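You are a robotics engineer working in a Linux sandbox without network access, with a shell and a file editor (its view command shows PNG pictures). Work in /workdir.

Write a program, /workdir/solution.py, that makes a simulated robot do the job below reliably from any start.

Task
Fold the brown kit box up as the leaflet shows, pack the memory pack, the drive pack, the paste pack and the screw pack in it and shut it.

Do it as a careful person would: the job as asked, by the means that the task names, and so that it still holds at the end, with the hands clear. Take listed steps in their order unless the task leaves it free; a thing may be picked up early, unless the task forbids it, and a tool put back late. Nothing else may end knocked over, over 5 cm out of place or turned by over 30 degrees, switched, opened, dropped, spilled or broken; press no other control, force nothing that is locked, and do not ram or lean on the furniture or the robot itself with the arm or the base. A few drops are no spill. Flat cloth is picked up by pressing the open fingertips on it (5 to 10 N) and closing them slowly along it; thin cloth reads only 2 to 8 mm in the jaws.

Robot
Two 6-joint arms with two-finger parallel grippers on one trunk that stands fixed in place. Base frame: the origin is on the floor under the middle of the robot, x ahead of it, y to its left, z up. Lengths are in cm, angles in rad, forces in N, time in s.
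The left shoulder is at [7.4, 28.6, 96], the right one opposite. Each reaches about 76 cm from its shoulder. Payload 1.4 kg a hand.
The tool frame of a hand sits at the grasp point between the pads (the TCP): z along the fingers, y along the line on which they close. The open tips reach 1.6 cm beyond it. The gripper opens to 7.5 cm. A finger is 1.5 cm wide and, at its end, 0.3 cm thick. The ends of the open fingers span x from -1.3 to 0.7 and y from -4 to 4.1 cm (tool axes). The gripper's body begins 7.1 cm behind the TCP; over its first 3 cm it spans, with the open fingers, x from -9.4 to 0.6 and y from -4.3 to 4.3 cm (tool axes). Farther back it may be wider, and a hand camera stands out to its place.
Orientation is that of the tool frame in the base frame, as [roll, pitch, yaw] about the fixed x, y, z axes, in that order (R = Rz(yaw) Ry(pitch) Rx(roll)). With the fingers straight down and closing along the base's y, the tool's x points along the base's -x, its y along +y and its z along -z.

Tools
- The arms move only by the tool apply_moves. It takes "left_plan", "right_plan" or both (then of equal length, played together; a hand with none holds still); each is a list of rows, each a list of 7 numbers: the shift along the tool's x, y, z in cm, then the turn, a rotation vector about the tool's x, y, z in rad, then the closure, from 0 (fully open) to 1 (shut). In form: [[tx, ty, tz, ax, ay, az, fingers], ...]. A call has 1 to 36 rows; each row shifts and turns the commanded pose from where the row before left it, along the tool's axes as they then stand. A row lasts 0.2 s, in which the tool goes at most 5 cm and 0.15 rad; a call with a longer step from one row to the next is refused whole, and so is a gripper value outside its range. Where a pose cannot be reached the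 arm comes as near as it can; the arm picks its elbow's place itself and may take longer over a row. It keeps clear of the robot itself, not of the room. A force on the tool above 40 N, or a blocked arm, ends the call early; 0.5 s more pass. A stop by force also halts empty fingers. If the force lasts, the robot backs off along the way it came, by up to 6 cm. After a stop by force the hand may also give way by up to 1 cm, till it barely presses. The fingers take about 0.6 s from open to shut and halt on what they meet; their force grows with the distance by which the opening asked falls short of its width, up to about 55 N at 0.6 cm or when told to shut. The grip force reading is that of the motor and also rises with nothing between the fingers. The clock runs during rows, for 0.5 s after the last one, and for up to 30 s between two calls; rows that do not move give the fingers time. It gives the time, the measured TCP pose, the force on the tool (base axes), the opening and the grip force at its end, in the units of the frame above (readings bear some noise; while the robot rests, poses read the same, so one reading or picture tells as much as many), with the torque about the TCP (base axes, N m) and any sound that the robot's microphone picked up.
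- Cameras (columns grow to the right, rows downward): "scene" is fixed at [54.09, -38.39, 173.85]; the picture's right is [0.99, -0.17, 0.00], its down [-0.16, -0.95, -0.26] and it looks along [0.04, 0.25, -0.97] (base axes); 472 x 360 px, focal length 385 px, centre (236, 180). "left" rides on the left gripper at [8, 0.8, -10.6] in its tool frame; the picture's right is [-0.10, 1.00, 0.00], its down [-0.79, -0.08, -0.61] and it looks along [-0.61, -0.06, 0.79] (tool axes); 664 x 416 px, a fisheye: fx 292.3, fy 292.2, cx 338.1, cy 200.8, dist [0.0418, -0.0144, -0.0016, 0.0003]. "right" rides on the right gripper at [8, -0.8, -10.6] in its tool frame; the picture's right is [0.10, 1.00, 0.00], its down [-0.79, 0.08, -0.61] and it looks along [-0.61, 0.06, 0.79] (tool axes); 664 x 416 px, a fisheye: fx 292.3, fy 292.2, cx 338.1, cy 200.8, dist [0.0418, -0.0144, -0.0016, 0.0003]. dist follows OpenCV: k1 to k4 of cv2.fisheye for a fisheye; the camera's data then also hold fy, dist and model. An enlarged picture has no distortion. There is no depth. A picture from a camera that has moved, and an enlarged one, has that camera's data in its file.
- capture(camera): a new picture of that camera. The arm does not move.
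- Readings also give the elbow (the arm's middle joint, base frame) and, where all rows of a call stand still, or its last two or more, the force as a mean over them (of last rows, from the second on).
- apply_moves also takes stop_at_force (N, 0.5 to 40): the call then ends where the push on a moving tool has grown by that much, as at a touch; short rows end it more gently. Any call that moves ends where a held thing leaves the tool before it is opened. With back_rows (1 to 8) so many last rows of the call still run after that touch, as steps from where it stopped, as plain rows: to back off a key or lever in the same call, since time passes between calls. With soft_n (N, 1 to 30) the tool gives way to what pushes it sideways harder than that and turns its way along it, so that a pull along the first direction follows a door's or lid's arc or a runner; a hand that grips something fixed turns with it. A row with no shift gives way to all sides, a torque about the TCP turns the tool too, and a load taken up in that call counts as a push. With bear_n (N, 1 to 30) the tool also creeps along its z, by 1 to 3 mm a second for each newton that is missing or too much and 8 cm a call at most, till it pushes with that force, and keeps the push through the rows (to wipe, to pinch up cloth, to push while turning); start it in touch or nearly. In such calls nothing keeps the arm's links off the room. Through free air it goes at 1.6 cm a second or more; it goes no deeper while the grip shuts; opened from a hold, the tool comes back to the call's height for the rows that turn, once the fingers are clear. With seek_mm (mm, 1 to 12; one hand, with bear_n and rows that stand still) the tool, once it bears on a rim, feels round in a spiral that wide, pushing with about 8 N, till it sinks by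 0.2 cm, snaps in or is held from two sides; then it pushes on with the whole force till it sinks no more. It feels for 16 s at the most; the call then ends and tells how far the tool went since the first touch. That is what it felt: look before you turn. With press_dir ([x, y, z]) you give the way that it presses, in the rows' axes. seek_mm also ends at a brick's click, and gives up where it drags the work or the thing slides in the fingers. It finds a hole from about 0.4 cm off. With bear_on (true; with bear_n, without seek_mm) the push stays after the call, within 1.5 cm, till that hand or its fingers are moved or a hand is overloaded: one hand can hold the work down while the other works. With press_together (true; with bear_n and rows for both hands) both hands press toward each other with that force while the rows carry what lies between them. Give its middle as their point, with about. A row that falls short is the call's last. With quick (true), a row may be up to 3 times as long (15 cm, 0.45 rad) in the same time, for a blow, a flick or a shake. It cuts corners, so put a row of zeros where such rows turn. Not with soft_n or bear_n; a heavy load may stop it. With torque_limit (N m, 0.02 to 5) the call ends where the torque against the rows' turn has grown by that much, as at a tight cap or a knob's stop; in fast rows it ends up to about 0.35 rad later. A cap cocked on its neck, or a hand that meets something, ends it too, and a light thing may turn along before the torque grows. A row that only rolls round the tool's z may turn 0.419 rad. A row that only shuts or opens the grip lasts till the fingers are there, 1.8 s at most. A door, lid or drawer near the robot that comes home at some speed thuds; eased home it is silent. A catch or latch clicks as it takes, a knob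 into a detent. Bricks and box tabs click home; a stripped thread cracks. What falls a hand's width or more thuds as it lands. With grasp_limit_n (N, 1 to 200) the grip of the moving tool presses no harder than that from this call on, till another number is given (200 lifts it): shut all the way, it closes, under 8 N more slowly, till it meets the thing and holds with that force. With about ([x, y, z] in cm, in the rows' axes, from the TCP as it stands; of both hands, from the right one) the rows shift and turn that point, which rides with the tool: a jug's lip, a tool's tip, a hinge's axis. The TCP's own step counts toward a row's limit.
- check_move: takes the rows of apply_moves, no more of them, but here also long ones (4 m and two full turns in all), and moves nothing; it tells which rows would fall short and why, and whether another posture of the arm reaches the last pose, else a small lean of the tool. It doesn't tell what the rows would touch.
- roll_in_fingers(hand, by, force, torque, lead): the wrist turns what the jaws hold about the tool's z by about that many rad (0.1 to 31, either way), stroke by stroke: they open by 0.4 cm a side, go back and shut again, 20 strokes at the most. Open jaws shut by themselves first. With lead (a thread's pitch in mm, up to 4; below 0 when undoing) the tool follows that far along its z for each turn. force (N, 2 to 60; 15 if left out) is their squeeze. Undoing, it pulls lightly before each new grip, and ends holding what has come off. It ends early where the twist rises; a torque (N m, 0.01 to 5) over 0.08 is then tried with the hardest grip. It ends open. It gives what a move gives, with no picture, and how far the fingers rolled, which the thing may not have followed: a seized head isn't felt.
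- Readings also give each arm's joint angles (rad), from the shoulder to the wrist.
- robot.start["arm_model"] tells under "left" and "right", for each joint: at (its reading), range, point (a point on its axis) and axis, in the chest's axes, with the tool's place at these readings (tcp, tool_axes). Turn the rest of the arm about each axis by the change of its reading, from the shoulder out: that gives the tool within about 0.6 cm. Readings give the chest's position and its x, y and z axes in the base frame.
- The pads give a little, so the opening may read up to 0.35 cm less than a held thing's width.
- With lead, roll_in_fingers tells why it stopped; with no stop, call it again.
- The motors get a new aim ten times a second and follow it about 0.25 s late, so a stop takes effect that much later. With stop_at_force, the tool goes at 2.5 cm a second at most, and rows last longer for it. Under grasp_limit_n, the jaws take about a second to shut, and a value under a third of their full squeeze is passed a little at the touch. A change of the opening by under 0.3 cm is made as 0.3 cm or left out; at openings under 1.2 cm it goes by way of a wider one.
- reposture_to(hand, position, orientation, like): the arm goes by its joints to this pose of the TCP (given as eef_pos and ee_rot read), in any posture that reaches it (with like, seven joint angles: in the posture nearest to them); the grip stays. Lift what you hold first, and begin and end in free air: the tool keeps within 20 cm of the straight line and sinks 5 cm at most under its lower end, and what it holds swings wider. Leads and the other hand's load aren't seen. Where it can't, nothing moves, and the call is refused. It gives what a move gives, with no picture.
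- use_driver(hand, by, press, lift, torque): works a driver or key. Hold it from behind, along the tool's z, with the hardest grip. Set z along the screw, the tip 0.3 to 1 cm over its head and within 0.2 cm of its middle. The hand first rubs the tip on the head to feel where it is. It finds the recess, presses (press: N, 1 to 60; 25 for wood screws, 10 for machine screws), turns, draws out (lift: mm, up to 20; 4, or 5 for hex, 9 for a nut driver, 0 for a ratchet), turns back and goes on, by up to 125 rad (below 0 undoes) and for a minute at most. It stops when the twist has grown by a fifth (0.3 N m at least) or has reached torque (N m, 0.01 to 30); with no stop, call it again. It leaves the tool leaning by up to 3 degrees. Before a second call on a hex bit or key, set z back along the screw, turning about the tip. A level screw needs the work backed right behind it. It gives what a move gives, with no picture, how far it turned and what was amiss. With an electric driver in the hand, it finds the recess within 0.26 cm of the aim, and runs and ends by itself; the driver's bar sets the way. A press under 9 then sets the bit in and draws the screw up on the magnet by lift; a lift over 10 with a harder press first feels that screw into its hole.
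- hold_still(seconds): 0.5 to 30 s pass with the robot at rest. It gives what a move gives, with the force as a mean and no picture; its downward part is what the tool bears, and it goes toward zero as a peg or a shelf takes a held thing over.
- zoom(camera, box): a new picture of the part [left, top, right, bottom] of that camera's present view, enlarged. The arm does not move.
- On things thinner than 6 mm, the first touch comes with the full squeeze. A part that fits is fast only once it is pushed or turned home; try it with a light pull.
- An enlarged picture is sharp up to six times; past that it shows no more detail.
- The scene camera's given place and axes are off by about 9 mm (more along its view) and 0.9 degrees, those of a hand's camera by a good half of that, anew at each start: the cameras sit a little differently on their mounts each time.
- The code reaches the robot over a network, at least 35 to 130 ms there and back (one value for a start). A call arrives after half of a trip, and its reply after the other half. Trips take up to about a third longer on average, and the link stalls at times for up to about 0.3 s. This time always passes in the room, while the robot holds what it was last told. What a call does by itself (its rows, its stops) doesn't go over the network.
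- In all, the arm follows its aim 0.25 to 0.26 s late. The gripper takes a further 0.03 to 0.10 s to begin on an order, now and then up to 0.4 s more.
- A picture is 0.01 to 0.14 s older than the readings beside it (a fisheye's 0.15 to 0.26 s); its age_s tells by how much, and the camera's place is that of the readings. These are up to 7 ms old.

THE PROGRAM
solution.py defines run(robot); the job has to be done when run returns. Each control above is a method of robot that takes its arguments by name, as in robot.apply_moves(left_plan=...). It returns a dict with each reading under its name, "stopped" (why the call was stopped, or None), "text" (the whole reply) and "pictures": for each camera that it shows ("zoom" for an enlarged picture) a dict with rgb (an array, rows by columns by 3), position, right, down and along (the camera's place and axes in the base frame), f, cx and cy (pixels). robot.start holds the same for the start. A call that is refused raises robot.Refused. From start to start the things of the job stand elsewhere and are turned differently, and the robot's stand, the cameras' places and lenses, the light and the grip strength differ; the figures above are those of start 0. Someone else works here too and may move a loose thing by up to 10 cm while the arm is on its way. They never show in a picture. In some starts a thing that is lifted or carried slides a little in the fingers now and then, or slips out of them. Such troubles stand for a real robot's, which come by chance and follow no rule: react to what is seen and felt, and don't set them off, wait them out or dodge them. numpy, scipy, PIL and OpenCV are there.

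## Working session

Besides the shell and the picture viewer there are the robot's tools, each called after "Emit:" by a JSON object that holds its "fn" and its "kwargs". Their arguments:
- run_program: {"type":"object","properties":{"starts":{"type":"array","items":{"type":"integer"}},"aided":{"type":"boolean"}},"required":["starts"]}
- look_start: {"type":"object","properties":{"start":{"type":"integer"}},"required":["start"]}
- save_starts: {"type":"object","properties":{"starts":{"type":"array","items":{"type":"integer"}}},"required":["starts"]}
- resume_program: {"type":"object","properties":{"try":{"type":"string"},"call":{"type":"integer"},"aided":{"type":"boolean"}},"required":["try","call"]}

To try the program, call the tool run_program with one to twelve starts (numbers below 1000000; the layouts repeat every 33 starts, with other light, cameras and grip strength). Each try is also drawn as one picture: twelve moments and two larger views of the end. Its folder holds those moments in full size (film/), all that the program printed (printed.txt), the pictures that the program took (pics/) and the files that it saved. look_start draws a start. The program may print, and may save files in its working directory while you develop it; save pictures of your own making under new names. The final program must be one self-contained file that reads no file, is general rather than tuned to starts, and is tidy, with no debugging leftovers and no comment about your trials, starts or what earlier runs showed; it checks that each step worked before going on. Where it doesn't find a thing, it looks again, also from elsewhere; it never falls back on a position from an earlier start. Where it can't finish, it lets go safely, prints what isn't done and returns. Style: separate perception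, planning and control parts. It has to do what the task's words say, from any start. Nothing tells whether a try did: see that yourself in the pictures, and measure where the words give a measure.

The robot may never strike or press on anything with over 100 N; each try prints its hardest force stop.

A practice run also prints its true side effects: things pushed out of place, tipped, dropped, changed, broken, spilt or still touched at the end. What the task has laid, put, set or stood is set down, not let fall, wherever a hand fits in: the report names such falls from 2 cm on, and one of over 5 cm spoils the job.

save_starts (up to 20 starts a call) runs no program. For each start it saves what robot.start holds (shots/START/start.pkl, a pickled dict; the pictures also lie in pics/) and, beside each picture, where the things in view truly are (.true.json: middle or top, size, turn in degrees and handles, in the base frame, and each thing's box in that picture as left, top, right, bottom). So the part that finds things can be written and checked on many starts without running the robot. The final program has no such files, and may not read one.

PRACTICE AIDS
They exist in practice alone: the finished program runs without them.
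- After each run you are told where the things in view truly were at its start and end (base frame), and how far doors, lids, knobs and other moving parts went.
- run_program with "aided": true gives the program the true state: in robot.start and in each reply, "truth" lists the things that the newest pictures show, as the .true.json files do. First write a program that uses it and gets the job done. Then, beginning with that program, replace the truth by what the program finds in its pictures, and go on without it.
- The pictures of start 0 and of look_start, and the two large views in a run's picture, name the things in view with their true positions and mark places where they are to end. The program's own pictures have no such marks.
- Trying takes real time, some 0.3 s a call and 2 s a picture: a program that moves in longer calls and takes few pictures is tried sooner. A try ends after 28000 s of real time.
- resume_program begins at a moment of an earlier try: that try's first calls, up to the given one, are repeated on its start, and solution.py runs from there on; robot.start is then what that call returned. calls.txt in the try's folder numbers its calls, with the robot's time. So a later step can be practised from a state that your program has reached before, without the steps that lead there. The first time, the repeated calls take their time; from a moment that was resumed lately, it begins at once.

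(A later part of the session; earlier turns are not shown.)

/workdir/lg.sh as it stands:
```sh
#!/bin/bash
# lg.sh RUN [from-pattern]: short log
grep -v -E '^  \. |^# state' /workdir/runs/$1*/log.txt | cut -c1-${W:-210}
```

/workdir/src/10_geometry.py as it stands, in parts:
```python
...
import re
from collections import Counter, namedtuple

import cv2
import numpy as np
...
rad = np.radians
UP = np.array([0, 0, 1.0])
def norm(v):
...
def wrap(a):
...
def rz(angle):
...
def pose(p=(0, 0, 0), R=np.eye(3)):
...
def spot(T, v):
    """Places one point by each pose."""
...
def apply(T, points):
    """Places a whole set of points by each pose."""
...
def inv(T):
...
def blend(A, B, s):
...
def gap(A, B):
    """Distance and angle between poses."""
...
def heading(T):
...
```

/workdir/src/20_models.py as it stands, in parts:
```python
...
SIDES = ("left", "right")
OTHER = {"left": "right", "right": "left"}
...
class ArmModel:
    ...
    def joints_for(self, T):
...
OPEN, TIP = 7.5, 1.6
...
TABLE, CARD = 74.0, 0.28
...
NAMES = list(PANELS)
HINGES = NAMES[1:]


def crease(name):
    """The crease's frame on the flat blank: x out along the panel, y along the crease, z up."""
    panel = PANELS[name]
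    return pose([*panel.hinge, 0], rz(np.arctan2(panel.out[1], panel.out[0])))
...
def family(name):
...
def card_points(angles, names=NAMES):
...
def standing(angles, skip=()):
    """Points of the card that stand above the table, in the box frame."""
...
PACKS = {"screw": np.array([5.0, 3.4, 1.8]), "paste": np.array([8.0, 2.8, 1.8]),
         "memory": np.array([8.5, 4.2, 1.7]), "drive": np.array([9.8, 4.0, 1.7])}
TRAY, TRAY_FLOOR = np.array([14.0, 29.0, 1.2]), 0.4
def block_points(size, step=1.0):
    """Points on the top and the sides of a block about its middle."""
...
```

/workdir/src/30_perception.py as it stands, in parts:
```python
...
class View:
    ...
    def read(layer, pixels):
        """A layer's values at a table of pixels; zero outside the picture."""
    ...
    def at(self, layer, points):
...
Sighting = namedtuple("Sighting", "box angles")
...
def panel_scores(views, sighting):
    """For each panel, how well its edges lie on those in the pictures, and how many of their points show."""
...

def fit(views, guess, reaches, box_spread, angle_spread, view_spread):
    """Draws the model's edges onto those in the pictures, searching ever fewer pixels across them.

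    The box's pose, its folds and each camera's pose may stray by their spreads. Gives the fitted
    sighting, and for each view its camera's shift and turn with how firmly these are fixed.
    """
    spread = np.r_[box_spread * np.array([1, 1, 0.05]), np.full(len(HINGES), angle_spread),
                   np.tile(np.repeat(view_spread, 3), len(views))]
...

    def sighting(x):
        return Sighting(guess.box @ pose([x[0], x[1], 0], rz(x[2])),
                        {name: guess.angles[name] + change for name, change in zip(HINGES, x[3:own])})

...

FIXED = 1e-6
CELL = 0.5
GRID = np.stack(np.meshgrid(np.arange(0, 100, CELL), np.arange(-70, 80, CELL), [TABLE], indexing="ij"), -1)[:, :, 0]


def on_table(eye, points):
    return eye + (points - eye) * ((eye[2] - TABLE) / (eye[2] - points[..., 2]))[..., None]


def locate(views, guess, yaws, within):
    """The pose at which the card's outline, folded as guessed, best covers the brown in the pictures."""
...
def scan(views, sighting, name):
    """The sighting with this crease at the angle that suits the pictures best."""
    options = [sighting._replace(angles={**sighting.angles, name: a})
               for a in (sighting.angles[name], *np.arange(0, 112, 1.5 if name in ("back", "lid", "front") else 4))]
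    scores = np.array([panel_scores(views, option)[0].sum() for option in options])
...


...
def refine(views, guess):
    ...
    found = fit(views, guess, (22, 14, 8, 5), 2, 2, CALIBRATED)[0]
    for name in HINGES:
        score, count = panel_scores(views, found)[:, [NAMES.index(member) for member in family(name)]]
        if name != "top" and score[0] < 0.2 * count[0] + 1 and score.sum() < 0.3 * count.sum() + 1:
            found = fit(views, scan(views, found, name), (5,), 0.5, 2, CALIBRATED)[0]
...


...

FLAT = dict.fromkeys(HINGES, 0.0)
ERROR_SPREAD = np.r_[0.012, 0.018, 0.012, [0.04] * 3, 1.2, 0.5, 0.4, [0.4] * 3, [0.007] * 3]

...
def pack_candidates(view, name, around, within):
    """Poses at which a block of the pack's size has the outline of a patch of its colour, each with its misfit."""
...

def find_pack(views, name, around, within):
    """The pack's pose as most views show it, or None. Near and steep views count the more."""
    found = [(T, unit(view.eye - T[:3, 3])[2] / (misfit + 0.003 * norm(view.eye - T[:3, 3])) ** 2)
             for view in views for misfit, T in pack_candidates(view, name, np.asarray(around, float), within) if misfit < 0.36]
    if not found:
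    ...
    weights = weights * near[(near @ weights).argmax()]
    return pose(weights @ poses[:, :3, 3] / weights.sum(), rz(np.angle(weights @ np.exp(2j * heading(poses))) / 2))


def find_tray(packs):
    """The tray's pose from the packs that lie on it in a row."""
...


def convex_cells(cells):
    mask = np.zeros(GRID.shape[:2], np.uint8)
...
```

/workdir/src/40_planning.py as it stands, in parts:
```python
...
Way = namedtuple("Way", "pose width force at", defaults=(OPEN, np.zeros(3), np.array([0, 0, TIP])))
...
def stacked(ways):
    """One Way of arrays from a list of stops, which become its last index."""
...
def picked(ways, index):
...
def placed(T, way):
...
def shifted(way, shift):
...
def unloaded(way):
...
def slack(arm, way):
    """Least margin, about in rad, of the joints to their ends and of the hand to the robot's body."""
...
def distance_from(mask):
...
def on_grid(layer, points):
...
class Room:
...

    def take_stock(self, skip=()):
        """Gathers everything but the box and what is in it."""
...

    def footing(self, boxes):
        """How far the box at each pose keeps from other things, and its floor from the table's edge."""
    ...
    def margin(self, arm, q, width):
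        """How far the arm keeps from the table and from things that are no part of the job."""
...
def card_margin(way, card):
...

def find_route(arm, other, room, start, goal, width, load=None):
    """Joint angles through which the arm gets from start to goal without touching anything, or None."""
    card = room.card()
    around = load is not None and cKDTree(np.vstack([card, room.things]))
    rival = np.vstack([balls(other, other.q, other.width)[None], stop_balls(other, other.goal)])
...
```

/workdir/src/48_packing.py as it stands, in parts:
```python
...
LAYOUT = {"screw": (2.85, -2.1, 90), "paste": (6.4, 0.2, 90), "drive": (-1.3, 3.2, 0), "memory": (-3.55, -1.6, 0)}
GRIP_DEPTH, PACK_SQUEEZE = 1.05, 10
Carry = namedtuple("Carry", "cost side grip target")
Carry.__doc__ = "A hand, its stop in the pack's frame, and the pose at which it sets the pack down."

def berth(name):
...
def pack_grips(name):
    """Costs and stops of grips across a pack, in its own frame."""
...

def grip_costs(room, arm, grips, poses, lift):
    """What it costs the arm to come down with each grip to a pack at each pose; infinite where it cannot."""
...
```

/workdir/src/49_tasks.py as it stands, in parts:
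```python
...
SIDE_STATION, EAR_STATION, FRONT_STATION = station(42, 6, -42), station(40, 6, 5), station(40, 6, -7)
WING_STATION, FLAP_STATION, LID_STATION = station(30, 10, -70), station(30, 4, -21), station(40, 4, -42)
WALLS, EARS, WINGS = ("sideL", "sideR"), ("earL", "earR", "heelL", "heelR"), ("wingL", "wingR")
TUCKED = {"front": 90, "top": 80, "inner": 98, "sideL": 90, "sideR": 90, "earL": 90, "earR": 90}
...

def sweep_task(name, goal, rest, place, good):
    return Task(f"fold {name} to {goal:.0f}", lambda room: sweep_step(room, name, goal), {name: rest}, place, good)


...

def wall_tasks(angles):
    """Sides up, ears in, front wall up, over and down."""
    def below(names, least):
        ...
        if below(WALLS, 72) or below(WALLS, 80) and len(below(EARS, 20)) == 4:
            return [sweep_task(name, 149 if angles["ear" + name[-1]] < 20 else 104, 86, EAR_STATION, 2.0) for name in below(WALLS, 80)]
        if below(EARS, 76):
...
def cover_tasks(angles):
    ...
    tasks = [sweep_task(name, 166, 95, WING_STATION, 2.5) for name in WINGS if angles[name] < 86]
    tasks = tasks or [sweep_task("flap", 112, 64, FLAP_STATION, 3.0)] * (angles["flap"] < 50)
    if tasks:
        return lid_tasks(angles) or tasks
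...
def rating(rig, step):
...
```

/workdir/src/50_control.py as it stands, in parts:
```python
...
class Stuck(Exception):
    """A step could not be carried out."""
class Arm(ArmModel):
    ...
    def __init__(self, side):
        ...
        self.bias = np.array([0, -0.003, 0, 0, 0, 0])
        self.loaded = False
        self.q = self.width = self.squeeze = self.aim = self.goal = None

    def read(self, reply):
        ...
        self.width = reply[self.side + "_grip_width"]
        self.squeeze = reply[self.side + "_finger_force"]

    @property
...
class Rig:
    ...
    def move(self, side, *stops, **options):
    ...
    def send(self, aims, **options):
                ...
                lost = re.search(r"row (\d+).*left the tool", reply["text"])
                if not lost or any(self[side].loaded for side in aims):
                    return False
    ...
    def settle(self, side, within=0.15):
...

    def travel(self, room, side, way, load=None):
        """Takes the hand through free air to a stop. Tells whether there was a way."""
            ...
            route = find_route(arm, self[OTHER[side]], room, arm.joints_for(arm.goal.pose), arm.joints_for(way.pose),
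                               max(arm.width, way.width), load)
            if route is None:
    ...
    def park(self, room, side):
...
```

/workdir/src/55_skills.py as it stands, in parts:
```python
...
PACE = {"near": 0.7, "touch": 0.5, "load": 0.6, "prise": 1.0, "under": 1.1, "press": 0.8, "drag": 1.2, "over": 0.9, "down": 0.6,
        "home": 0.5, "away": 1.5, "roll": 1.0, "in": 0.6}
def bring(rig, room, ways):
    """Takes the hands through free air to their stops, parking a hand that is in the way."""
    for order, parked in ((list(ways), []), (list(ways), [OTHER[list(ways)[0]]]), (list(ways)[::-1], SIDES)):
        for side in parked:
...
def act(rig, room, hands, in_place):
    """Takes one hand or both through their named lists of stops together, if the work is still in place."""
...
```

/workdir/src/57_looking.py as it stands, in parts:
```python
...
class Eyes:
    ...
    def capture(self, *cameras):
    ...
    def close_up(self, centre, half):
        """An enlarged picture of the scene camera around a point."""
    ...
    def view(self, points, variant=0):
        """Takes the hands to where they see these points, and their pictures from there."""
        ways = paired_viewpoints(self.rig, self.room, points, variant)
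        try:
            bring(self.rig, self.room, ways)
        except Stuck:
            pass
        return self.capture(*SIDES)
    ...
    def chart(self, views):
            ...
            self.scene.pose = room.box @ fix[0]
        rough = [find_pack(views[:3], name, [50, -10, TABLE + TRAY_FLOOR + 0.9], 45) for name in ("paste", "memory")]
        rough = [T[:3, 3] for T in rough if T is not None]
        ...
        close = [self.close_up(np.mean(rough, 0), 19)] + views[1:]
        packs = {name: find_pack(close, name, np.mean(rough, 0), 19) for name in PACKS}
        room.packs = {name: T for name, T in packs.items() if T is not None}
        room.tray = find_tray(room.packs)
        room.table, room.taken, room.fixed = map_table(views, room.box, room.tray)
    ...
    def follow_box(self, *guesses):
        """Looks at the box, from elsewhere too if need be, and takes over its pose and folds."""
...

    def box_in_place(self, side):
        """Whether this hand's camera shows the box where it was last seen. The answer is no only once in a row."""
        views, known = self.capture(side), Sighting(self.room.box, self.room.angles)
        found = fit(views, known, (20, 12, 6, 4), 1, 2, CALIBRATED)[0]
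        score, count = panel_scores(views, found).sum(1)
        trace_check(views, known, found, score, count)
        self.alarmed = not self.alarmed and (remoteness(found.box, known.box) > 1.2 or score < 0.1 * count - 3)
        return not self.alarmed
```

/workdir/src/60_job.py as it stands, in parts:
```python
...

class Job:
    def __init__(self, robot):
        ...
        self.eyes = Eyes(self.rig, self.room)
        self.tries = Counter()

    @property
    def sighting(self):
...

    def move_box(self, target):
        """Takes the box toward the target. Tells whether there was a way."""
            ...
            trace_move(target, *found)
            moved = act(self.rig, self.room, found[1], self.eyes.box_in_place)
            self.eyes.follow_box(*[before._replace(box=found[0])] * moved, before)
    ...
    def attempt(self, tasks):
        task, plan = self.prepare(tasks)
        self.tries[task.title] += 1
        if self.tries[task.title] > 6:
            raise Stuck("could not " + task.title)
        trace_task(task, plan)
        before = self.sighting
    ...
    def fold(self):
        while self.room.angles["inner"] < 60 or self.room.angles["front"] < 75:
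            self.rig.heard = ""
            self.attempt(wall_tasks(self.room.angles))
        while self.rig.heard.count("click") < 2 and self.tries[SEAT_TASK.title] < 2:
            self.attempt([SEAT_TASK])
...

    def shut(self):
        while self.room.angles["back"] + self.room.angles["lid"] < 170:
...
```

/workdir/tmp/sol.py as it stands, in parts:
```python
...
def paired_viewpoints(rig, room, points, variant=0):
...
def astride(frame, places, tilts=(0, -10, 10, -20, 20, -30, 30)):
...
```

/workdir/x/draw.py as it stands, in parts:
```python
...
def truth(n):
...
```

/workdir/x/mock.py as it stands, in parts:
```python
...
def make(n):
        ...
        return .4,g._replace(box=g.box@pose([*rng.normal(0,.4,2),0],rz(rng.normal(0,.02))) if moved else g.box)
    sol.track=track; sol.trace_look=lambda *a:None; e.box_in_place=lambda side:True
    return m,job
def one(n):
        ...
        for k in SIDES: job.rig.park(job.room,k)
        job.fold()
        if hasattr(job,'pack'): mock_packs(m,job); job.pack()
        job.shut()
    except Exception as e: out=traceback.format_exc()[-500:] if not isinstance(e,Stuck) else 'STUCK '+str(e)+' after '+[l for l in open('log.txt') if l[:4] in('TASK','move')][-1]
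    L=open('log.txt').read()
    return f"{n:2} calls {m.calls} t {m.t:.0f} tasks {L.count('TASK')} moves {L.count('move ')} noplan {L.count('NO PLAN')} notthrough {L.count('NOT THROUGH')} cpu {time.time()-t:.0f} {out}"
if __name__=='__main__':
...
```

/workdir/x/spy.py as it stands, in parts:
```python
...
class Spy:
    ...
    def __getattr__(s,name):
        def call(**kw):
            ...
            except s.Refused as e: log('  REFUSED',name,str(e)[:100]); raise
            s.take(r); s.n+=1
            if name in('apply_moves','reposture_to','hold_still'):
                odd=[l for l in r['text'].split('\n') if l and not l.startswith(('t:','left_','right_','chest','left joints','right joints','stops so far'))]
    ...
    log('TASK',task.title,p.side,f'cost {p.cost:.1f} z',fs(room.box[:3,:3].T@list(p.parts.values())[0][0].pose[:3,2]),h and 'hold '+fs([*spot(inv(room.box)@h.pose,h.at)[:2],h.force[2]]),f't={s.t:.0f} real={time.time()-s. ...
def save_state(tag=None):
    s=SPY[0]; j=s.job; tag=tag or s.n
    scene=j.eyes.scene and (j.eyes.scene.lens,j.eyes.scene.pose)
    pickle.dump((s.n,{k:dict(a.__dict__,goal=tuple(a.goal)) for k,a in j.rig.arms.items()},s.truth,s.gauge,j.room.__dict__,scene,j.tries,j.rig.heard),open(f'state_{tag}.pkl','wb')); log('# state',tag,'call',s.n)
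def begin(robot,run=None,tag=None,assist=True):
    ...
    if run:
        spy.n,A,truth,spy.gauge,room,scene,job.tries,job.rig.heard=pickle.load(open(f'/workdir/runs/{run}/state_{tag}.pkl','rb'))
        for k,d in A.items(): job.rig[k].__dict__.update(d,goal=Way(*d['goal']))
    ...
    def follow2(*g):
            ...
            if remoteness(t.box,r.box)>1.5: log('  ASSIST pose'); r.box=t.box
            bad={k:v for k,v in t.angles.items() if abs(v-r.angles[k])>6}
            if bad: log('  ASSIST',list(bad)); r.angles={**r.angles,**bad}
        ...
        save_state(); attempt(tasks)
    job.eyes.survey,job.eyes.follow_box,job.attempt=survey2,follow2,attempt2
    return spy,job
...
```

```bash
cd /workdir
python3 - <<'EOF'
p='src/30_perception.py'; s=open(p).read()
s=s.replace('''    The box's pose, its folds and each camera's pose may stray by their spreads. Gives the fitted
    sighting, and for each view its camera's shift and turn with how firmly these are fixed.
    """
    spread = np.r_[box_spread * np.array([1, 1, 0.05]), np.full(len(HINGES), angle_spread),''','''    The box's pose, its loose folds and each camera's pose may stray by their spreads. Gives the fitted
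    sighting, and for each view its camera's shift and turn with how firmly these are fixed.
    """
    loose = loose_folds(guess.angles)
    spread = np.r_[box_spread * np.array([1, 1, 0.05]), [angle_spread if name in loose else FIXED for name in HINGES],''')
s=s.replace('''def fit(views, guess,''','''FIXED = 1e-6


def loose_folds(angles):
    """The creases whose angles have to be measured: not those that are locked, nor the back wall's while it is fresh."""
    locked = TUCKED if angles["top"] == TUCKED["top"] else ()
    return [name for name in HINGES if name not in locked and (name != "back" or angles[name])]


def fit(views, guess,''')
s=s.replace('''FIXED = 1e-6
CELL''','''CELL''')
s=s.replace('''{name: guess.angles[name] + change for name, change in zip(HINGES, x[3:own])})''','''{name: guess.angles[name] + change * (name in loose) for name, change in zip(HINGES, x[3:own])})''')
s=s.replace('''    options = [sighting._replace(angles={**sighting.angles, name: a})
               for a in (sighting.angles[name], *np.arange(0, 112, 1.5 if name in ("back", "lid", "front") else 4))]''','''    angles = np.arange(0.1, 112, 1.5) if name in ("back", "lid", "front") else np.arange(-32 * (name in EARS), 112, 4) + 0.1
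    options = [sighting._replace(angles={**sighting.angles, name: a}) for a in (sighting.angles[name], *angles)]''')
s=s.replace('''    for name in HINGES:
        score, count = panel_scores(views, found)''','''    for name in loose_folds(guess.angles):
        score, count = panel_scores(views, found)''')
s=s.replace('''        if name != "top" and score[0] < 0.2''','''        if score[0] < 0.2''')
s=s.replace('''def find_tray(packs):''','''def tray_under(packs):''')
s=s.replace('''def convex_cells(cells):''','''def find_tray(views, guess):
    """The pose near the guess at which the tray's outline best parts tray from table, or None."""
    step, reach = 0.25, 33
    axis = np.arange(-reach, reach + step, step)
    plane = apply(guess, np.stack(np.meshgrid(axis, axis, [TRAY[2] / 2], indexing="ij"), -1)[:, :, 0])
    plans = [view.at(1.0 - 2 * (view.table | view.card), plane) for view in views]
    plan = sum(plans) / np.maximum(sum(np.abs(plans)), 1)
    near, best = np.abs(axis) <= 18.5, (0.55, None)
    for yaw in rad(np.arange(-45, 45.1, 1.5)):
        flat = np.stack(np.meshgrid(axis[near], axis[near], indexing="ij"), -1) @ rz(yaw)[:2, :2]
        depth = (TRAY[:2] / 2 - np.abs(flat)).min(-1)
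        shape = np.sign(depth) * (np.abs(depth) < 1.5)
        match = cv2.matchTemplate(np.float32(plan), np.float32(shape / np.abs(shape).sum()), cv2.TM_CCORR)
        cell = np.array(np.unravel_index(match.argmax(), match.shape))
        if match.max() > best[0]:
            best = (match.max(), guess @ pose([*(cell - (len(match) - 1) / 2) * step, 0], rz(yaw)))
    return best[1]


def convex_cells(cells):''')
s=s.replace('''    return pose(weights @ poses[:, :3, 3] / weights.sum(), rz(np.angle(weights @ np.exp(2j * heading(poses))) / 2))''','''    yaw = np.angle(weights @ np.exp(2j * (heading(poses) - heading(guess)))) / 2
    return pose(weights @ poses[:, :3, 3] / weights.sum(), rz(heading(guess) + yaw))''')
s=s.replace('def find_pack(views, name, around, within):','def find_pack(views, name, guess, within):')
s=s.replace("pack_candidates(view, name, np.asarray(around, float), within)","pack_candidates(view, name, guess[:3, 3], within)")
s=s.replace('FLAT = dict.fromkeys(HINGES, 0.0)\n','')
open(p,'w').write(s)

p='src/20_models.py'; s=open(p).read()
s=s.replace('''HINGES = NAMES[1:]
''','''HINGES = NAMES[1:]
WALLS, EARS, WINGS = ("sideL", "sideR"), ("earL", "earR", "heelL", "heelR"), ("wingL", "wingR")
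FLAT = dict.fromkeys(HINGES, 0.0)
TUCKED = {"front": 90, "top": 80, "inner": 98, "sideL": 90, "sideR": 90, "earL": 90, "earR": 90}
SHUT = {"back": 90, "lid": 90, "flap": 90, "wingL": 90, "wingR": 90, "heelL": 90, "heelR": 90}
''')
s+='''

def tray_rim():
    points = block_points(TRAY, 1.2)
    return points[(np.abs(points[:, :2]) == TRAY[:2] / 2).any(1)] + TRAY[2] / 2 * UP


TRAY_RIM = tray_rim()
'''
open(p,'w').write(s)

p='src/49_tasks.py'; s=open(p).read()
s=s[:s.index('WALLS, EARS, WINGS =')]+s[s.index('\n\ndef sweep_task'):]
s=s.replace('''    tasks = tasks or [sweep_task("flap", 112, 64, FLAP_STATION, 3.0)] * (angles["flap"] < 50)
''','''    if not tasks and angles["flap"] < 50:
        tasks = [sweep_task("flap", 112, 64, FLAP_STATION, 3.0)]
''')
s=s.replace('''            return [sweep_task(name, 149 if angles["ear" + name[-1]] < 20 else 104, 86, EAR_STATION, 2.0) for name in below(WALLS, 80)]''','''            return [side_task(name, angles) for name in below(WALLS, 80)]''')
s=s.replace('''def wall_tasks(angles):''','''def side_task(name, angles):
    """A side is bent far over to make it stand; its ears give way backward. With its ears in, it is only pushed up."""
    ears = [ear for ear in family(name)[1:] if angles[ear] < 20]
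    task = sweep_task(name, 147 if len(ears) == 2 else 104, 86, EAR_STATION, 2.0)
    return task._replace(result={**task.result, **dict.fromkeys(ears, -15)})


def wall_tasks(angles):''')
open(p,'w').write(s)

p='src/40_planning.py'; s=open(p).read()
old=s[s.index('    def take_stock('):s.index('    def footing(')]
s=s.replace(old,'''    def on_tray(self):
        return [name for name, T in self.packs.items() if (np.abs(spot(inv(self.tray), T[:3, 3])[:2]) < TRAY[:2] / 2).all()]

    def take_stock(self, skip=()):
        """Gathers everything but the box and what is in it."""
        blocks = [(T, block_points(PACKS[name], 1.4)) for name, T in self.packs.items() if name not in skip]
        blocks += [(self.tray, TRAY_RIM)] * ("tray" not in skip)
        self.things, covered = np.vstack([self.fixed] + [apply(T, points) for T, points in blocks]), self.taken
        for T, points in blocks:
            covered = covered | (np.abs(apply(inv(T), GRID)[..., :2]) < points[:, :2].max(0)).all(-1)
        self.free, self.inland = distance_from(covered), distance_from(~self.table)

''')
s=s.replace('def find_route(arm, other, room, start, goal, width, load=None):','def find_route(arm, other, room, start, goal, width):')
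s=s.replace('''    card = room.card()
    around =''','''    card, load = room.card(), arm.load
    around =''')
open(p,'w').write(s)

p='src/50_control.py'; s=open(p).read()
s=s.replace('''        self.loaded = False
        self.q = self.width = self.squeeze = self.aim = self.goal = None''','''        self.q = self.width = self.aim = self.goal = self.load = None''')
s=s.replace('''        self.squeeze = reply[self.side + "_finger_force"]
''','')
s=s.replace('any(self[side].loaded for side in aims)','any(self[side].load is not None for side in aims)')
s=s.replace('def travel(self, room, side, way, load=None):','def travel(self, room, side, way):').replace('max(arm.width, way.width), load)','max(arm.width, way.width))')
open(p,'w').write(s)

p='src/48_packing.py'; s=open(p).read()
s=s[:s.index('def grip_costs(')]+'''def grip_costs(arm, grips, poses, lift):
    """What it costs the arm to come down with each grip on a pack at each pose; infinite where it cannot."""
    found = np.nonzero(reachable(arm.side, poses[:, None] @ grips.pose))
    ways = placed(poses[found[0]], picked(grips, found[1]))
    least = np.minimum(slack(arm, ways), slack(arm, shifted(ways, lift * UP)))
    cost = np.full((len(poses), len(grips.width)), np.inf)
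    cost[found] = np.where(least > 0.05, 4 * np.maximum(0, 0.25 - least), np.inf)
    return cost


class Packing:
    """The grips with which one pack can be laid in its berth, beside the packs that go in before it."""

    def __init__(self, rig, room, name):
        self.rig, self.room, self.name = rig, room, name
        cost, grips = pack_grips(name)
        self.berths = berth(name) @ pose(R=rz(np.array([0, np.pi])))
        others = {**{other: berth(other) for other in itertools.takewhile(name.__ne__, LAYOUT)}, **room.packed}
        around = np.vstack([standing(room.angles)] + [apply(T, block_points(PACKS[other], 0.6))
                                                      for other, T in others.items() if other != name])
        left = np.array([card_margin(placed(T, grips), around) for T in self.berths])
        cost = cost + np.where(left > -0.15, 3 * np.maximum(0, 0.25 - left), np.inf)
        able = np.isfinite(cost).any(0)
        self.cost, self.grips = cost[:, able], picked(grips, able)

    def costs(self, side, sources, box):
        """Costs by the pack's pose, the way round that it is laid, and the grip."""
        arm = self.rig[side]
        drops = self.cost + grip_costs(arm, self.grips, box @ self.berths, CARRY_HEIGHT)
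        able, picks = np.isfinite(drops).any(0), np.full((len(sources), len(self.grips.width)), np.inf)
        picks[:, able] = grip_costs(arm, picked(self.grips, able), sources, PICK_HEIGHT)
        return picks[:, None] + drops

    def rough_costs(self, sources):
        return np.min([self.costs(side, sources, self.room.box).min((1, 2), initial=np.inf) for side in SIDES], 0)

    def plan(self, box):
        """The best carry into the box at this pose that touches nothing on the way down; it may cost infinitely much."""
        room, source = self.room, self.room.packs[self.name]
        costs = np.array([self.costs(side, source[None], box)[0] for side in SIDES])
        card = apply(box, standing(room.angles))
        for index in thinned(np.argsort(costs, None)[:np.isfinite(costs).sum()], 80):
            hand, way_round, i = np.unravel_index(index, costs.shape)
            arm, grip, target = self.rig[SIDES[hand]], picked(self.grips, i), self.berths[way_round]
            q = arm.joints_for(np.array([source, box @ target]) @ grip.pose)
            if room.margin(arm, q, grip.width + 1).min() > 0 and card_margin(placed(source, grip), card) > 0:
                return Carry(costs[hand, way_round, i], arm.side, grip, target)
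        return Carry(np.inf, None, None, None)


def tray_grips(room):
    """Costs and stops of grips on the tray's rim that keep clear of the packs, in the tray's frame."""
    costs, grips = [], []
    for wall, yaw in enumerate(rad([0, 90, 180, 270])):
        cost, stop = astride(pose(R=rz(yaw)), (0, -4.5, 4.5) if wall % 2 else (0, -7, 7, -12, 12), np.arange(-45, 46, 9))
        costs.append(0.3 * cost)
        grips.append(stop(TRAY[wall % 2] / 2 - 0.15, TRAY_FLOOR, width=2.2, finger=0))
    grips = Way(*(np.concatenate(part) for part in zip(*grips)))
    around = [apply(inv(room.tray) @ T, block_points(PACKS[name], 0.6)) for name, T in room.packs.items()]
    clear = card_margin(grips, np.vstack([TRAY_RIM] + around)) > 0.25
    return np.concatenate(costs)[clear], picked(grips, clear)


def tray_plan(rig, room, target):
    """The jaws take the tray's rim and slide it to the target. Gives named lists of stops for a hand, or None."""
    trays, (cost, grips), card = course(room.tray, target), tray_grips(room), room.card()[::2]
    ways = stacked([placed(T, grips) for T in trays])
    options = [(total, side, i) for side in SIDES for i, total in zip(*usable(room, rig[side], ways, cost, 0 * cost, 30))]
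    for _, side, i in sorted(options):
        path = [picked(ways, (i, k)) for k in range(len(trays))]
        ends = stacked([shifted(path[k], PICK_HEIGHT * UP) for k in (0, -1)])
        if card_margin(picked(ways, i), card).min() > 1.5 and slack(rig[side], ends).min() > 0.03:
            return {side: {"near": [picked(ends, 0), shifted(path[0], 1.2 * UP)], "touch": [path[0]._replace(force=-2.5 * UP)],
                           "grip": [path[0]._replace(width=0.0)], "drag": [way._replace(width=0.0) for way in path],
                           "open": path[-1:], "away": [picked(ends, 1)]}}
    return None


def tray_footing(room, trays):
    """How far the tray at each pose keeps from the box, from other things and from the table's edge."""
    rim = apply(trays, TRAY_RIM[TRAY_RIM[:, 2] > 1][::2])
    card = apply(room.box, card_points(room.angles))
    return np.min([on_grid(room.free, rim), on_grid(room.inland, rim) + 1,
                   cKDTree(card[card[:, 2] < TABLE + 5, :2]).query(rim[..., :2])[0] - 0.5], 0).min(-1)


def tray_places(rig, room):
    """Poses to which the tray can slide, those first from which its packs go into the box most easily."""
    steps = np.array(list(itertools.product(np.arange(-27, 7, 3), np.arange(-21, 22, 3), rad(np.arange(-60, 61, 15)))))
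    trays = pose(room.tray[:3, 3] + steps * [1, 1, 0], room.tray[:3, :3] @ rz(steps[:, 2]))
    trays = trays[tray_footing(room, trays) > 1.5]
    cost = 0.1 * remoteness(trays, room.tray)
    for rank, name in enumerate(name for name in LAYOUT if name in room.on_tray()):
        sources = trays @ inv(room.tray) @ room.packs[name]
        cost += np.minimum(Packing(rig, room, name).rough_costs(sources), 6 if rank else np.inf)
        trays, cost = (part[np.argsort(cost)[:min(300, np.isfinite(cost).sum())]] for part in (trays, cost))
    least = min(0.5, tray_footing(room, room.tray) - 0.3)
    return [T for T in trays[thinned(np.arange(len(trays)), 60)] if tray_footing(room, course(room.tray, T, 2)).min() > least]
'''
s=s.replace('GRIP_DEPTH, PACK_SQUEEZE = 1.05, 10','GRIP_DEPTH, PICK_HEIGHT, CARRY_HEIGHT = 1.05, 3.5, 6.5')
s=s.replace("and the pose at which it sets the pack down.","and the pack's berth in the box's frame.")
open(p,'w').write(s)

p='src/57_looking.py'; s=open(p).read()
s=s.replace('''        ways = paired_viewpoints(self.rig, self.room, points, variant)
        try:
            bring(self.rig, self.room, ways)
        except Stuck:
            pass''','''        ways = paired_viewpoints(self.rig, self.room, points, variant)
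        with suppress(Stuck):
            bring(self.rig, self.room, {side: way for side, way in ways.items() if self.rig[side].load is None})''')
s=s.replace("find_pack(views[:3], name, [50, -10, TABLE + TRAY_FLOOR + 0.9], 45)","find_pack(views[:3], name, pose([50, -10, TABLE + TRAY_FLOOR + 0.9]), 45)")
s=s.replace("find_pack(close, name, np.mean(rough, 0), 19)","find_pack(close, name, pose(np.mean(rough, 0)), 19)")
s=s.replace("room.tray = find_tray(room.packs)","room.tray = tray_under(room.packs)")
s=s.replace('''    def box_in_place(self, side):
        """Whether this hand's camera shows the box where it was last seen. The answer is no only once in a row."""
        views, known = self.capture(side), Sighting(self.room.box, self.room.angles)
''','''    def box_in_place(self, views):
        """Whether the pictures show the box where it was last seen. The answer is no only once in a row."""
        known = Sighting(self.room.box, self.room.angles)
''')
s+='''
    def tray_in_place(self, views):
        seen = find_tray(views, self.room.tray)
        self.alarmed = not self.alarmed and seen is not None and remoteness(seen, self.room.tray) > 1.5
        return not self.alarmed

    def follow_tray(self, guess):
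        """Looks for the tray near this pose and for the packs that are not in the box. Tells how far off it stood."""
        room, views = self.room, []
        room.packs.update({name: guess @ inv(room.tray) @ room.packs[name] for name in room.on_tray()})
        room.tray = guess
        room.take_stock()
        for variant in range(3):
            views += self.view(apply(guess, TRAY_RIM), variant) + [self.close_up(guess[:3, 3], 26)]
            tray = find_tray(views, guess)
            if tray is not None:
                break
        else:
            raise Stuck("the tray was lost from sight")
        riding, room.tray = room.on_tray(), tray
        for name in list(room.packs):
            self.follow_pack(name, tray @ inv(guess) @ room.packs[name] if name in riding else room.packs[name], views)
        room.take_stock()
        trace_packs(views)

    def follow_pack(self, name, guess, views=()):
        """Finds a pack near this pose or anywhere else, and notes whether it is in the box."""
        room, views = self.room, list(views)
        seen = find_pack(views, name, guess, 2.5)
        for variant in range(4):
            if seen is None:
                around = guess if variant < 2 else pose([42, -5 + 15 * (variant - 2), TABLE + 1])
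                views += self.view(apply(around, block_points(np.array([14, 14, 1]), 3)), variant)
                views.append(self.close_up(around[:3, 3], 25))
                seen = find_pack(views, name, guess, 14 + 12 * variant)
        if seen is None:
            raise Stuck(f"the {name} pack was lost from sight")
        room.packs.pop(name, None)
        room.packed.pop(name, None)
        if (np.abs(spot(inv(room.box), seen[:3, 3])[:2]) < [8.5, 5.5]).all():
            room.packed[name] = inv(room.box) @ seen
        else:
            room.packs[name] = seen
            seen[2, 3] = TABLE + PACKS[name][2] / 2 + TRAY_FLOOR * (name in room.on_tray())
'''
open(p,'w').write(s)
p='src/10_geometry.py'; s=open(p).read()
s=s.replace("from collections import Counter, namedtuple\n","from collections import Counter, namedtuple\nfrom contextlib import suppress\n")
open(p,'w').write(s)

p='src/55_skills.py'; s=open(p).read()
s=s.replace('''    for order, parked in ((list(ways), []), (list(ways), [OTHER[list(ways)[0]]]), (list(ways)[::-1], SIDES)):''','''    for order, parked in ((list(ways), []), (list(ways), [OTHER[side] for side in ways][:1]), (list(ways)[::-1], SIDES)):''')
s+='''

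PACK_SQUEEZE = 10


def holds(arm, name):
    return abs(arm.width - PACKS[name][1]) < 0.8


def pick_up(rig, side, name, at, grip):
    """Takes the pack that lies at this pose and lifts it. Tells whether the jaws hold it."""
    arm, way = rig[side], placed(at, grip._replace(width=grip.width + 1.0))
    rig.move(side, shifted(way, 1.6 * UP), way, step=PACE["near"], free=True)
    rig.settle(side)
    rig.grip(side, 0.0, grasp_limit_n=PACK_SQUEEZE)
    if holds(arm, name):
        arm.load = apply(inv(grip.pose), block_points(PACKS[name], 2.5) * [1, 1, -1])
        rig.move(side, shifted(arm.goal, PICK_HEIGHT * UP), step=PACE["near"])
    trace("picked %.2f" % arm.width, arm)
    return holds(arm, name)


def set_down(rig, side, at, grip):
    """Lowers the held pack to this pose till it bears, and lets go."""
    way = placed(at, grip._replace(width=0.0))
    rig.move(side, shifted(way, 2.3 * UP), step=PACE["near"], free=True)
    rig.settle(side)
    rig.move(side, way, way._replace(force=-2 * UP), step=PACE["touch"])
    trace("set %.2f" % rig[side].width, rig[side])
    let_go(rig, side, grip.width, CARRY_HEIGHT)


def let_go(rig, side, width, rise):
    arm = rig[side]
    arm.load = None
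    rig.grip(side, width, grasp_limit_n=200)
    rig.move(side, shifted(unloaded(arm.goal), rise * UP), step=PACE["near"])
'''
open(p,'w').write(s)

p='src/60_job.py'; s=open(p).read()
s=s.replace("self.eyes.box_in_place)","self.box_in_place)")
s=s.replace('''    def move_box(self, target):''','''    def box_in_place(self, side):
        return self.eyes.box_in_place(self.eyes.capture(side))

    def count(self, title, most=6):
        self.tries[title] += 1
        if self.tries[title] > most:
            raise Stuck("could not " + title)

    def move_box(self, target):''')
s=s.replace('''        self.tries[task.title] += 1
        if self.tries[task.title] > 6:
            raise Stuck("could not " + task.title)
''','''        self.count(task.title)
''')
s=s.replace('''        while self.room.angles["inner"] < 60 or self.room.angles["front"] < 75:
            self.rig.heard = ""
            self.attempt(wall_tasks(self.room.angles))
''','''        while self.room.angles["front"] < 75:
            self.rig.heard = ""
            self.attempt(wall_tasks(self.room.angles))
        self.room.angles.update(TUCKED)
''')
s=s.replace('''    def shut(self):''','''    def slide_tray(self, targets):
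        """Slides the tray to the first of these poses that a hand can take it to. Tells whether there was one."""
        rig, room, eyes = self.rig, self.room, self.eyes
        room.take_stock(skip=["tray", *room.on_tray()])
        target, hands = next(((T, hands) for T in targets() for hands in [tray_plan(rig, room, T)] if hands), (None, None))
        room.take_stock()
        if hands:
            trace_tray(target, hands)
            if self.tray_home is None:
                self.tray_home = room.tray
            moved = act(rig, room, hands, lambda side: eyes.tray_in_place(eyes.capture(side)))
            eyes.follow_tray(target if moved else room.tray)
        return bool(hands)

    def plan_carry(self, name):
        """Plans a pack's way into the box; the tray or else the box is brought nearer if it has none."""
        rig, room = self.rig, self.room

        def plan(box):
            room.take_stock(skip=[name])
            carry = Packing(rig, room, name).plan(box)
            room.take_stock()
            return carry

        if plan(room.box).cost > EASY_CARRY and name in room.on_tray() and self.tries["slide the tray"] < 4:
            self.tries["slide the tray"] += 1
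            self.slide_tray(lambda: tray_places(rig, room))
        if plan(room.box).side is None:
            target = find_station(rig, room, lambda box: plan(box).cost, room.box, EASY_CARRY)[1]
            for _ in range(3):
                if target is not None and plan(room.box).side is None:
                    self.move_box(target)
        return plan(room.box)

    def stow(self, name):
        """One try at laying a pack in the box; ends with a look at where the pack is."""
        rig, room, eyes = self.rig, self.room, self.eyes
        _, side, grip, target = carry = self.plan_carry(name)
        trace_carry(name, carry)
        if side is None:
            return eyes.follow_tray(room.tray)
        rig.park(room, OTHER[side])
        bring(rig, room, {side: shifted(placed(room.packs[name], grip._replace(width=OPEN)), PICK_HEIGHT * UP)})
        source = find_pack(eyes.capture(side), name, room.packs[name], 2)
        trace_pack("near", name, source)
        if source is None and not self.tries["pack the " + name] % 2:
            source = room.packs[name]
        if source is None or gap(source, room.packs[name])[1] > 0.25:
            return eyes.follow_tray(room.tray)
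        room.take_stock(skip=[name])
        arm, guess = rig[side], source
        if pick_up(rig, side, name, source, grip):
            for _ in range(2):
                guess = room.box @ target
                arrived = rig.travel(room, side, shifted(placed(guess, grip._replace(width=0.0)), CARRY_HEIGHT * UP))
                views = eyes.capture(side)
                if not (arrived and holds(arm, name)) or eyes.box_in_place(views):
                    break
                eyes.follow_box(self.sighting)
            held = find_pack(views, name, arm.pose @ inv(grip.pose), 3)
            trace_pack("held", name, held, arm.pose @ inv(grip.pose))
            if holds(arm, name) and not arrived:
                guess = source
                rig.travel(room, side, shifted(placed(source, grip._replace(width=0.0)), PICK_HEIGHT * UP))
            if holds(arm, name):
                set_down(rig, side, guess, grip)
        if arm.goal.width == 0:
            let_go(rig, side, grip.width + 1, 2)
        rig.grip(side, OPEN)
        eyes.follow_pack(name, guess, eyes.capture(side))
        trace_pack("laid", name, room.box @ room.packed[name] if name in room.packed else room.packs[name], guess)
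        room.take_stock()

    def pack(self):
        room = self.room
        self.eyes.follow_tray(room.tray)
        while room.packs:
            name = next(name for name in LAYOUT if name in room.packs)
            self.count("pack the " + name)
            self.stow(name)

    def return_tray(self):
        room, home = self.room, self.tray_home
        while home is not None and (np.array(gap(room.tray, home)) > [2, rad(10)]).any():
            self.count("put the tray back")
            self.slide_tray(lambda: [blend(room.tray, home, share) for share in (1, 0.9, 0.7, 0.5)])

    def shut(self):''')
s=s.replace('''        self.tries = Counter()
''','''        self.tries, self.tray_home = Counter(), None
''')
s=s.replace('''class Job:''','''EASY_CARRY = 4.0


class Job:''')
open(p,'w').write(s)

p='x/spy.py'; s=open(p).read()
s=s.replace("            s.take(r); s.n+=1\n","""            old=s.truth.get('brown kit box'); s.take(r); s.n+=1; new=s.truth.get('brown kit box')
            if old and (norm(np.subtract(old['centre'],new['centre'])[:2])>1 or abs(old['yaw']-new['yaw'])>4): log('  JUMP',s.n,name,[k for k in kw][:2],old['centre'],old['yaw'],'->',new['centre'],new['yaw'])
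""")
s=s.replace("def save_state(tag=None):",'''def true_pack(name):
    s=SPY[0]; t=s.truth.get(name+' pack'); return t and s.gauge@pose(t['centre'],rz(rad(t['yaw'])))
def pdiff(A,B):
    if A is None or B is None: return '-'
    D=inv(B)@A; return fs([*D[:3,3],np.degrees(wrap(2*heading(D))/2)])
def trace_packs(views):
    s=SPY[0]; r=s.job.room; t=s.truth.get('goods tray')
    log(f' tray{s.n}',fs(xya(r.tray)),t and (t['centre'],t['yaw']),' | '.join(k[0]+' '+pdiff(T,true_pack(k)) for k,T in r.packs.items()))
    pickle.dump((pack_views(views),r.tray,r.packs),open(f'tray_{s.n:04}.pkl','wb'))
def trace_pack(tag,name,T,guess=None):
    s=SPY[0]; t=true_pack(name); log(f'  {tag}{s.n}',name,'seen-true',pdiff(T,t),'true-guess',pdiff(t,guess),'seen-guess',pdiff(T,guess),'tilt',t is not None and s.truth[name+' pack']['tilt'])
def trace_tray(target,hands):
    r=SPY[0].job.room; log('TRAY',fs(xya(r.tray)),'->',fs(xya(target)),{k[0]:(spot(inv(r.tray)@v['drag'][0].pose,v['drag'][0].at)[:2].round().tolist(),fs(v['drag'][0].pose[:3,2])) for k,v in hands.items()})
def trace_carry(name,c):
    s=SPY[0]; log('CARRY',name,c.side,f'{c.cost:.1f}',c.side and (fs(spot(c.grip.pose,c.grip.at)),fs(c.grip.pose[:3,2])),f't={s.t:.0f} real={time.time()-s.t0:.0f}')
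def save_state(tag=None):''')
s=s.replace("j.tries,j.rig.heard),open","j.tries,(j.rig.heard,j.tray_home)),open").replace("scene,job.tries,job.rig.heard=pickle.load(open(f'/workdir/runs/{run}/state_{tag}.pkl','rb'))","scene,job.tries,h=pickle.load(open(f'/workdir/runs/{run}/state_{tag}.pkl','rb'))\n        job.rig.heard,job.tray_home=(h,None) if isinstance(h,str) else h")
s=s.replace("    job.eyes.survey,job.eyes.follow_box,job.attempt=","    stow=job.stow\n    def stow2(name):\n        save_state(); stow(name)\n    job.stow=stow2\n    job.eyes.survey,job.eyes.follow_box,job.attempt=")
s=s.replace("bad={k:v for k,v in t.angles.items() if abs(v-r.angles[k])>6}","bad={k:v for k,v in t.angles.items() if abs(v-r.angles[k])>8 and k in loose_folds(r.angles)}")
open(p,'w').write(s)

p='x/mock.py'; s=open(p).read()
s=s.replace("e.box_in_place=lambda side:True","e.box_in_place=lambda side:True; e.close_up=lambda *a:None; sol.find_tray=lambda v,g:g; sol.find_pack=lambda v,n,g,w:g.copy(); sol.holds=lambda a,n:True; sol.trace_packs=lambda v:None")
s=s.replace("        job.fold()\n        if hasattr(job,'pack'): mock_packs(m,job); job.pack()\n        job.shut()","""        if os.environ.get('PACK'):
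            r=job.room; r.angles=dict(WALLED,wingL=94,wingR=94,flap=64,back=30); r.box=find_station(job.rig,r,rating(job.rig,shut_step(r)),LID_STATION,2.6)[1]
        else: job.fold()
        job.pack(); job.return_tray()
        if not os.environ.get('PACK'): job.shut()""")
s=s.replace("if l[:4] in('TASK','move')","if l[:4] in('TASK','move','CARR','TRAY')")
s=s.replace("""cpu {time.time()-t:.0f} {out}\"""","""cpu {time.time()-t:.0f} {out}\"+' '.join(' '.join(l.split()[:4])[5:] for l in L.split('\\n') if l[:4] in('CARR','TRAY'))*bool(os.environ.get('PACK'))""")
s=s.replace("""f"{n:2} calls {m.calls} t {m.t:.0f} tasks {L.count('TASK')} moves {L.count('move ')} noplan {L.count('NO PLAN')} notthrough {L.count('NOT THROUGH')} cpu""","""f"{n:2} t {m.t:.0f} T{L.count('TASK')} M{L.count('move ')} NP{L.count('NO PLAN')} NT{L.count('NOT THROUGH')} cpu""")
open(p,'w').write(s)
EOF
cat > x/t1.py <<'EOF'
def run(robot):
    spy,job=begin(robot,'064_start9',534)
    def f():
        job.fold(); save_state('folded'); job.pack(); save_state('packed'); job.return_tray(); job.shut(); save_state('shut')
    guarded(f)
EOF
ls runs/064_start9/state* | tail -3; ./m.sh x/spy.py x/t1.py; cd x; PACK=1 OPENBLAS_NUM_THREADS=1 timeout 570 python3 mock.py 9 0 7 16 21 29
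```

```text
runs/064_start9/state_533.pkl
runs/064_start9/state_55.pkl
runs/064_start9/state_86.pkl
 9 t 39 T0 M0 NP0 NT0 cpu 7  side, grip, target = carry = self.plan_carry(name)
                                    ~~~~~~~~~~~~~~~^^^^^^
  File "/workdir/tmp/sol.py", line 2498, in plan_carry
    if plan(room.box).side is None:
       ~~~~^^^^^^^^^^
  File "/workdir/tmp/sol.py", line 2491, in plan
    carry = Packing(rig, room, name).plan(box)
  File "/workdir/tmp/sol.py", line 1764, in plan
    room, source = self.room, self.room.packs[self.name]
                              ~~~~~~~~~~~~~~~^^^^^^^^^^^
KeyError: 'paste'
 screw right 0.2 61.3,-8.8,-46.4 -> 46.3,3.2,-46.4
 0 t 67 T0 M0 NP0 NT0 cpu 11  screw right 3.8  paste right 3.6  drive right 1.7  memory right 2.5
 7 t 117 T0 M0 NP0 NT0 cpu 14  screw right 1.9 69.6,-9.7,-132.1 -> 51.6,-21.7,-132.1  paste right 1.2  drive right 1.0  memory right 1.2 51.6,-21.7,-132.1 -> 69.6,-9.7,-132.1
16 t 155 T0 M1 NP0 NT0 cpu 30 72.5,-1.8,-16.8 -> 54.5,7.2,-1.8  screw right 0.7  paste left 1.7 54.5,7.2,-1.8 -> 51.5,7.2,-1.8  drive left 0.1  memory right 3.9 51.5,7.2,-1.8 -> 72.5,-1.8,-16.8
21 t 106 T0 M0 NP0 NT0 cpu 16 63.3,-12.2,121.3 -> 54.3,-21.2,61.3  screw right 1.5  paste right 1.3  drive right 0.6  memory right 1.1 54.3,-21.2,61.3 -> 63.3,-12.2,121.3
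29 t 45 T0 M0 NP0 NT0 cpu 8  side, grip, target = carry = self.plan_carry(name)
                                    ~~~~~~~~~~~~~~~^^^^^^
  File "/workdir/tmp/sol.py", line 2498, in plan_carry
    if plan(room.box).side is None:
       ~~~~^^^^^^^^^^
  File "/workdir/tmp/sol.py", line 2491, in plan
    carry = Packing(rig, room, name).plan(box)
  File "/workdir/tmp/sol.py", line 1764, in plan
    room, source = self.room, self.room.packs[self.name]
                              ~~~~~~~~~~~~~~~^^^^^^^^^^^
KeyError: 'paste'
 screw right 0.3 63.0,-10.3,-62.1 -> 45.0,1.7,-47.1
```

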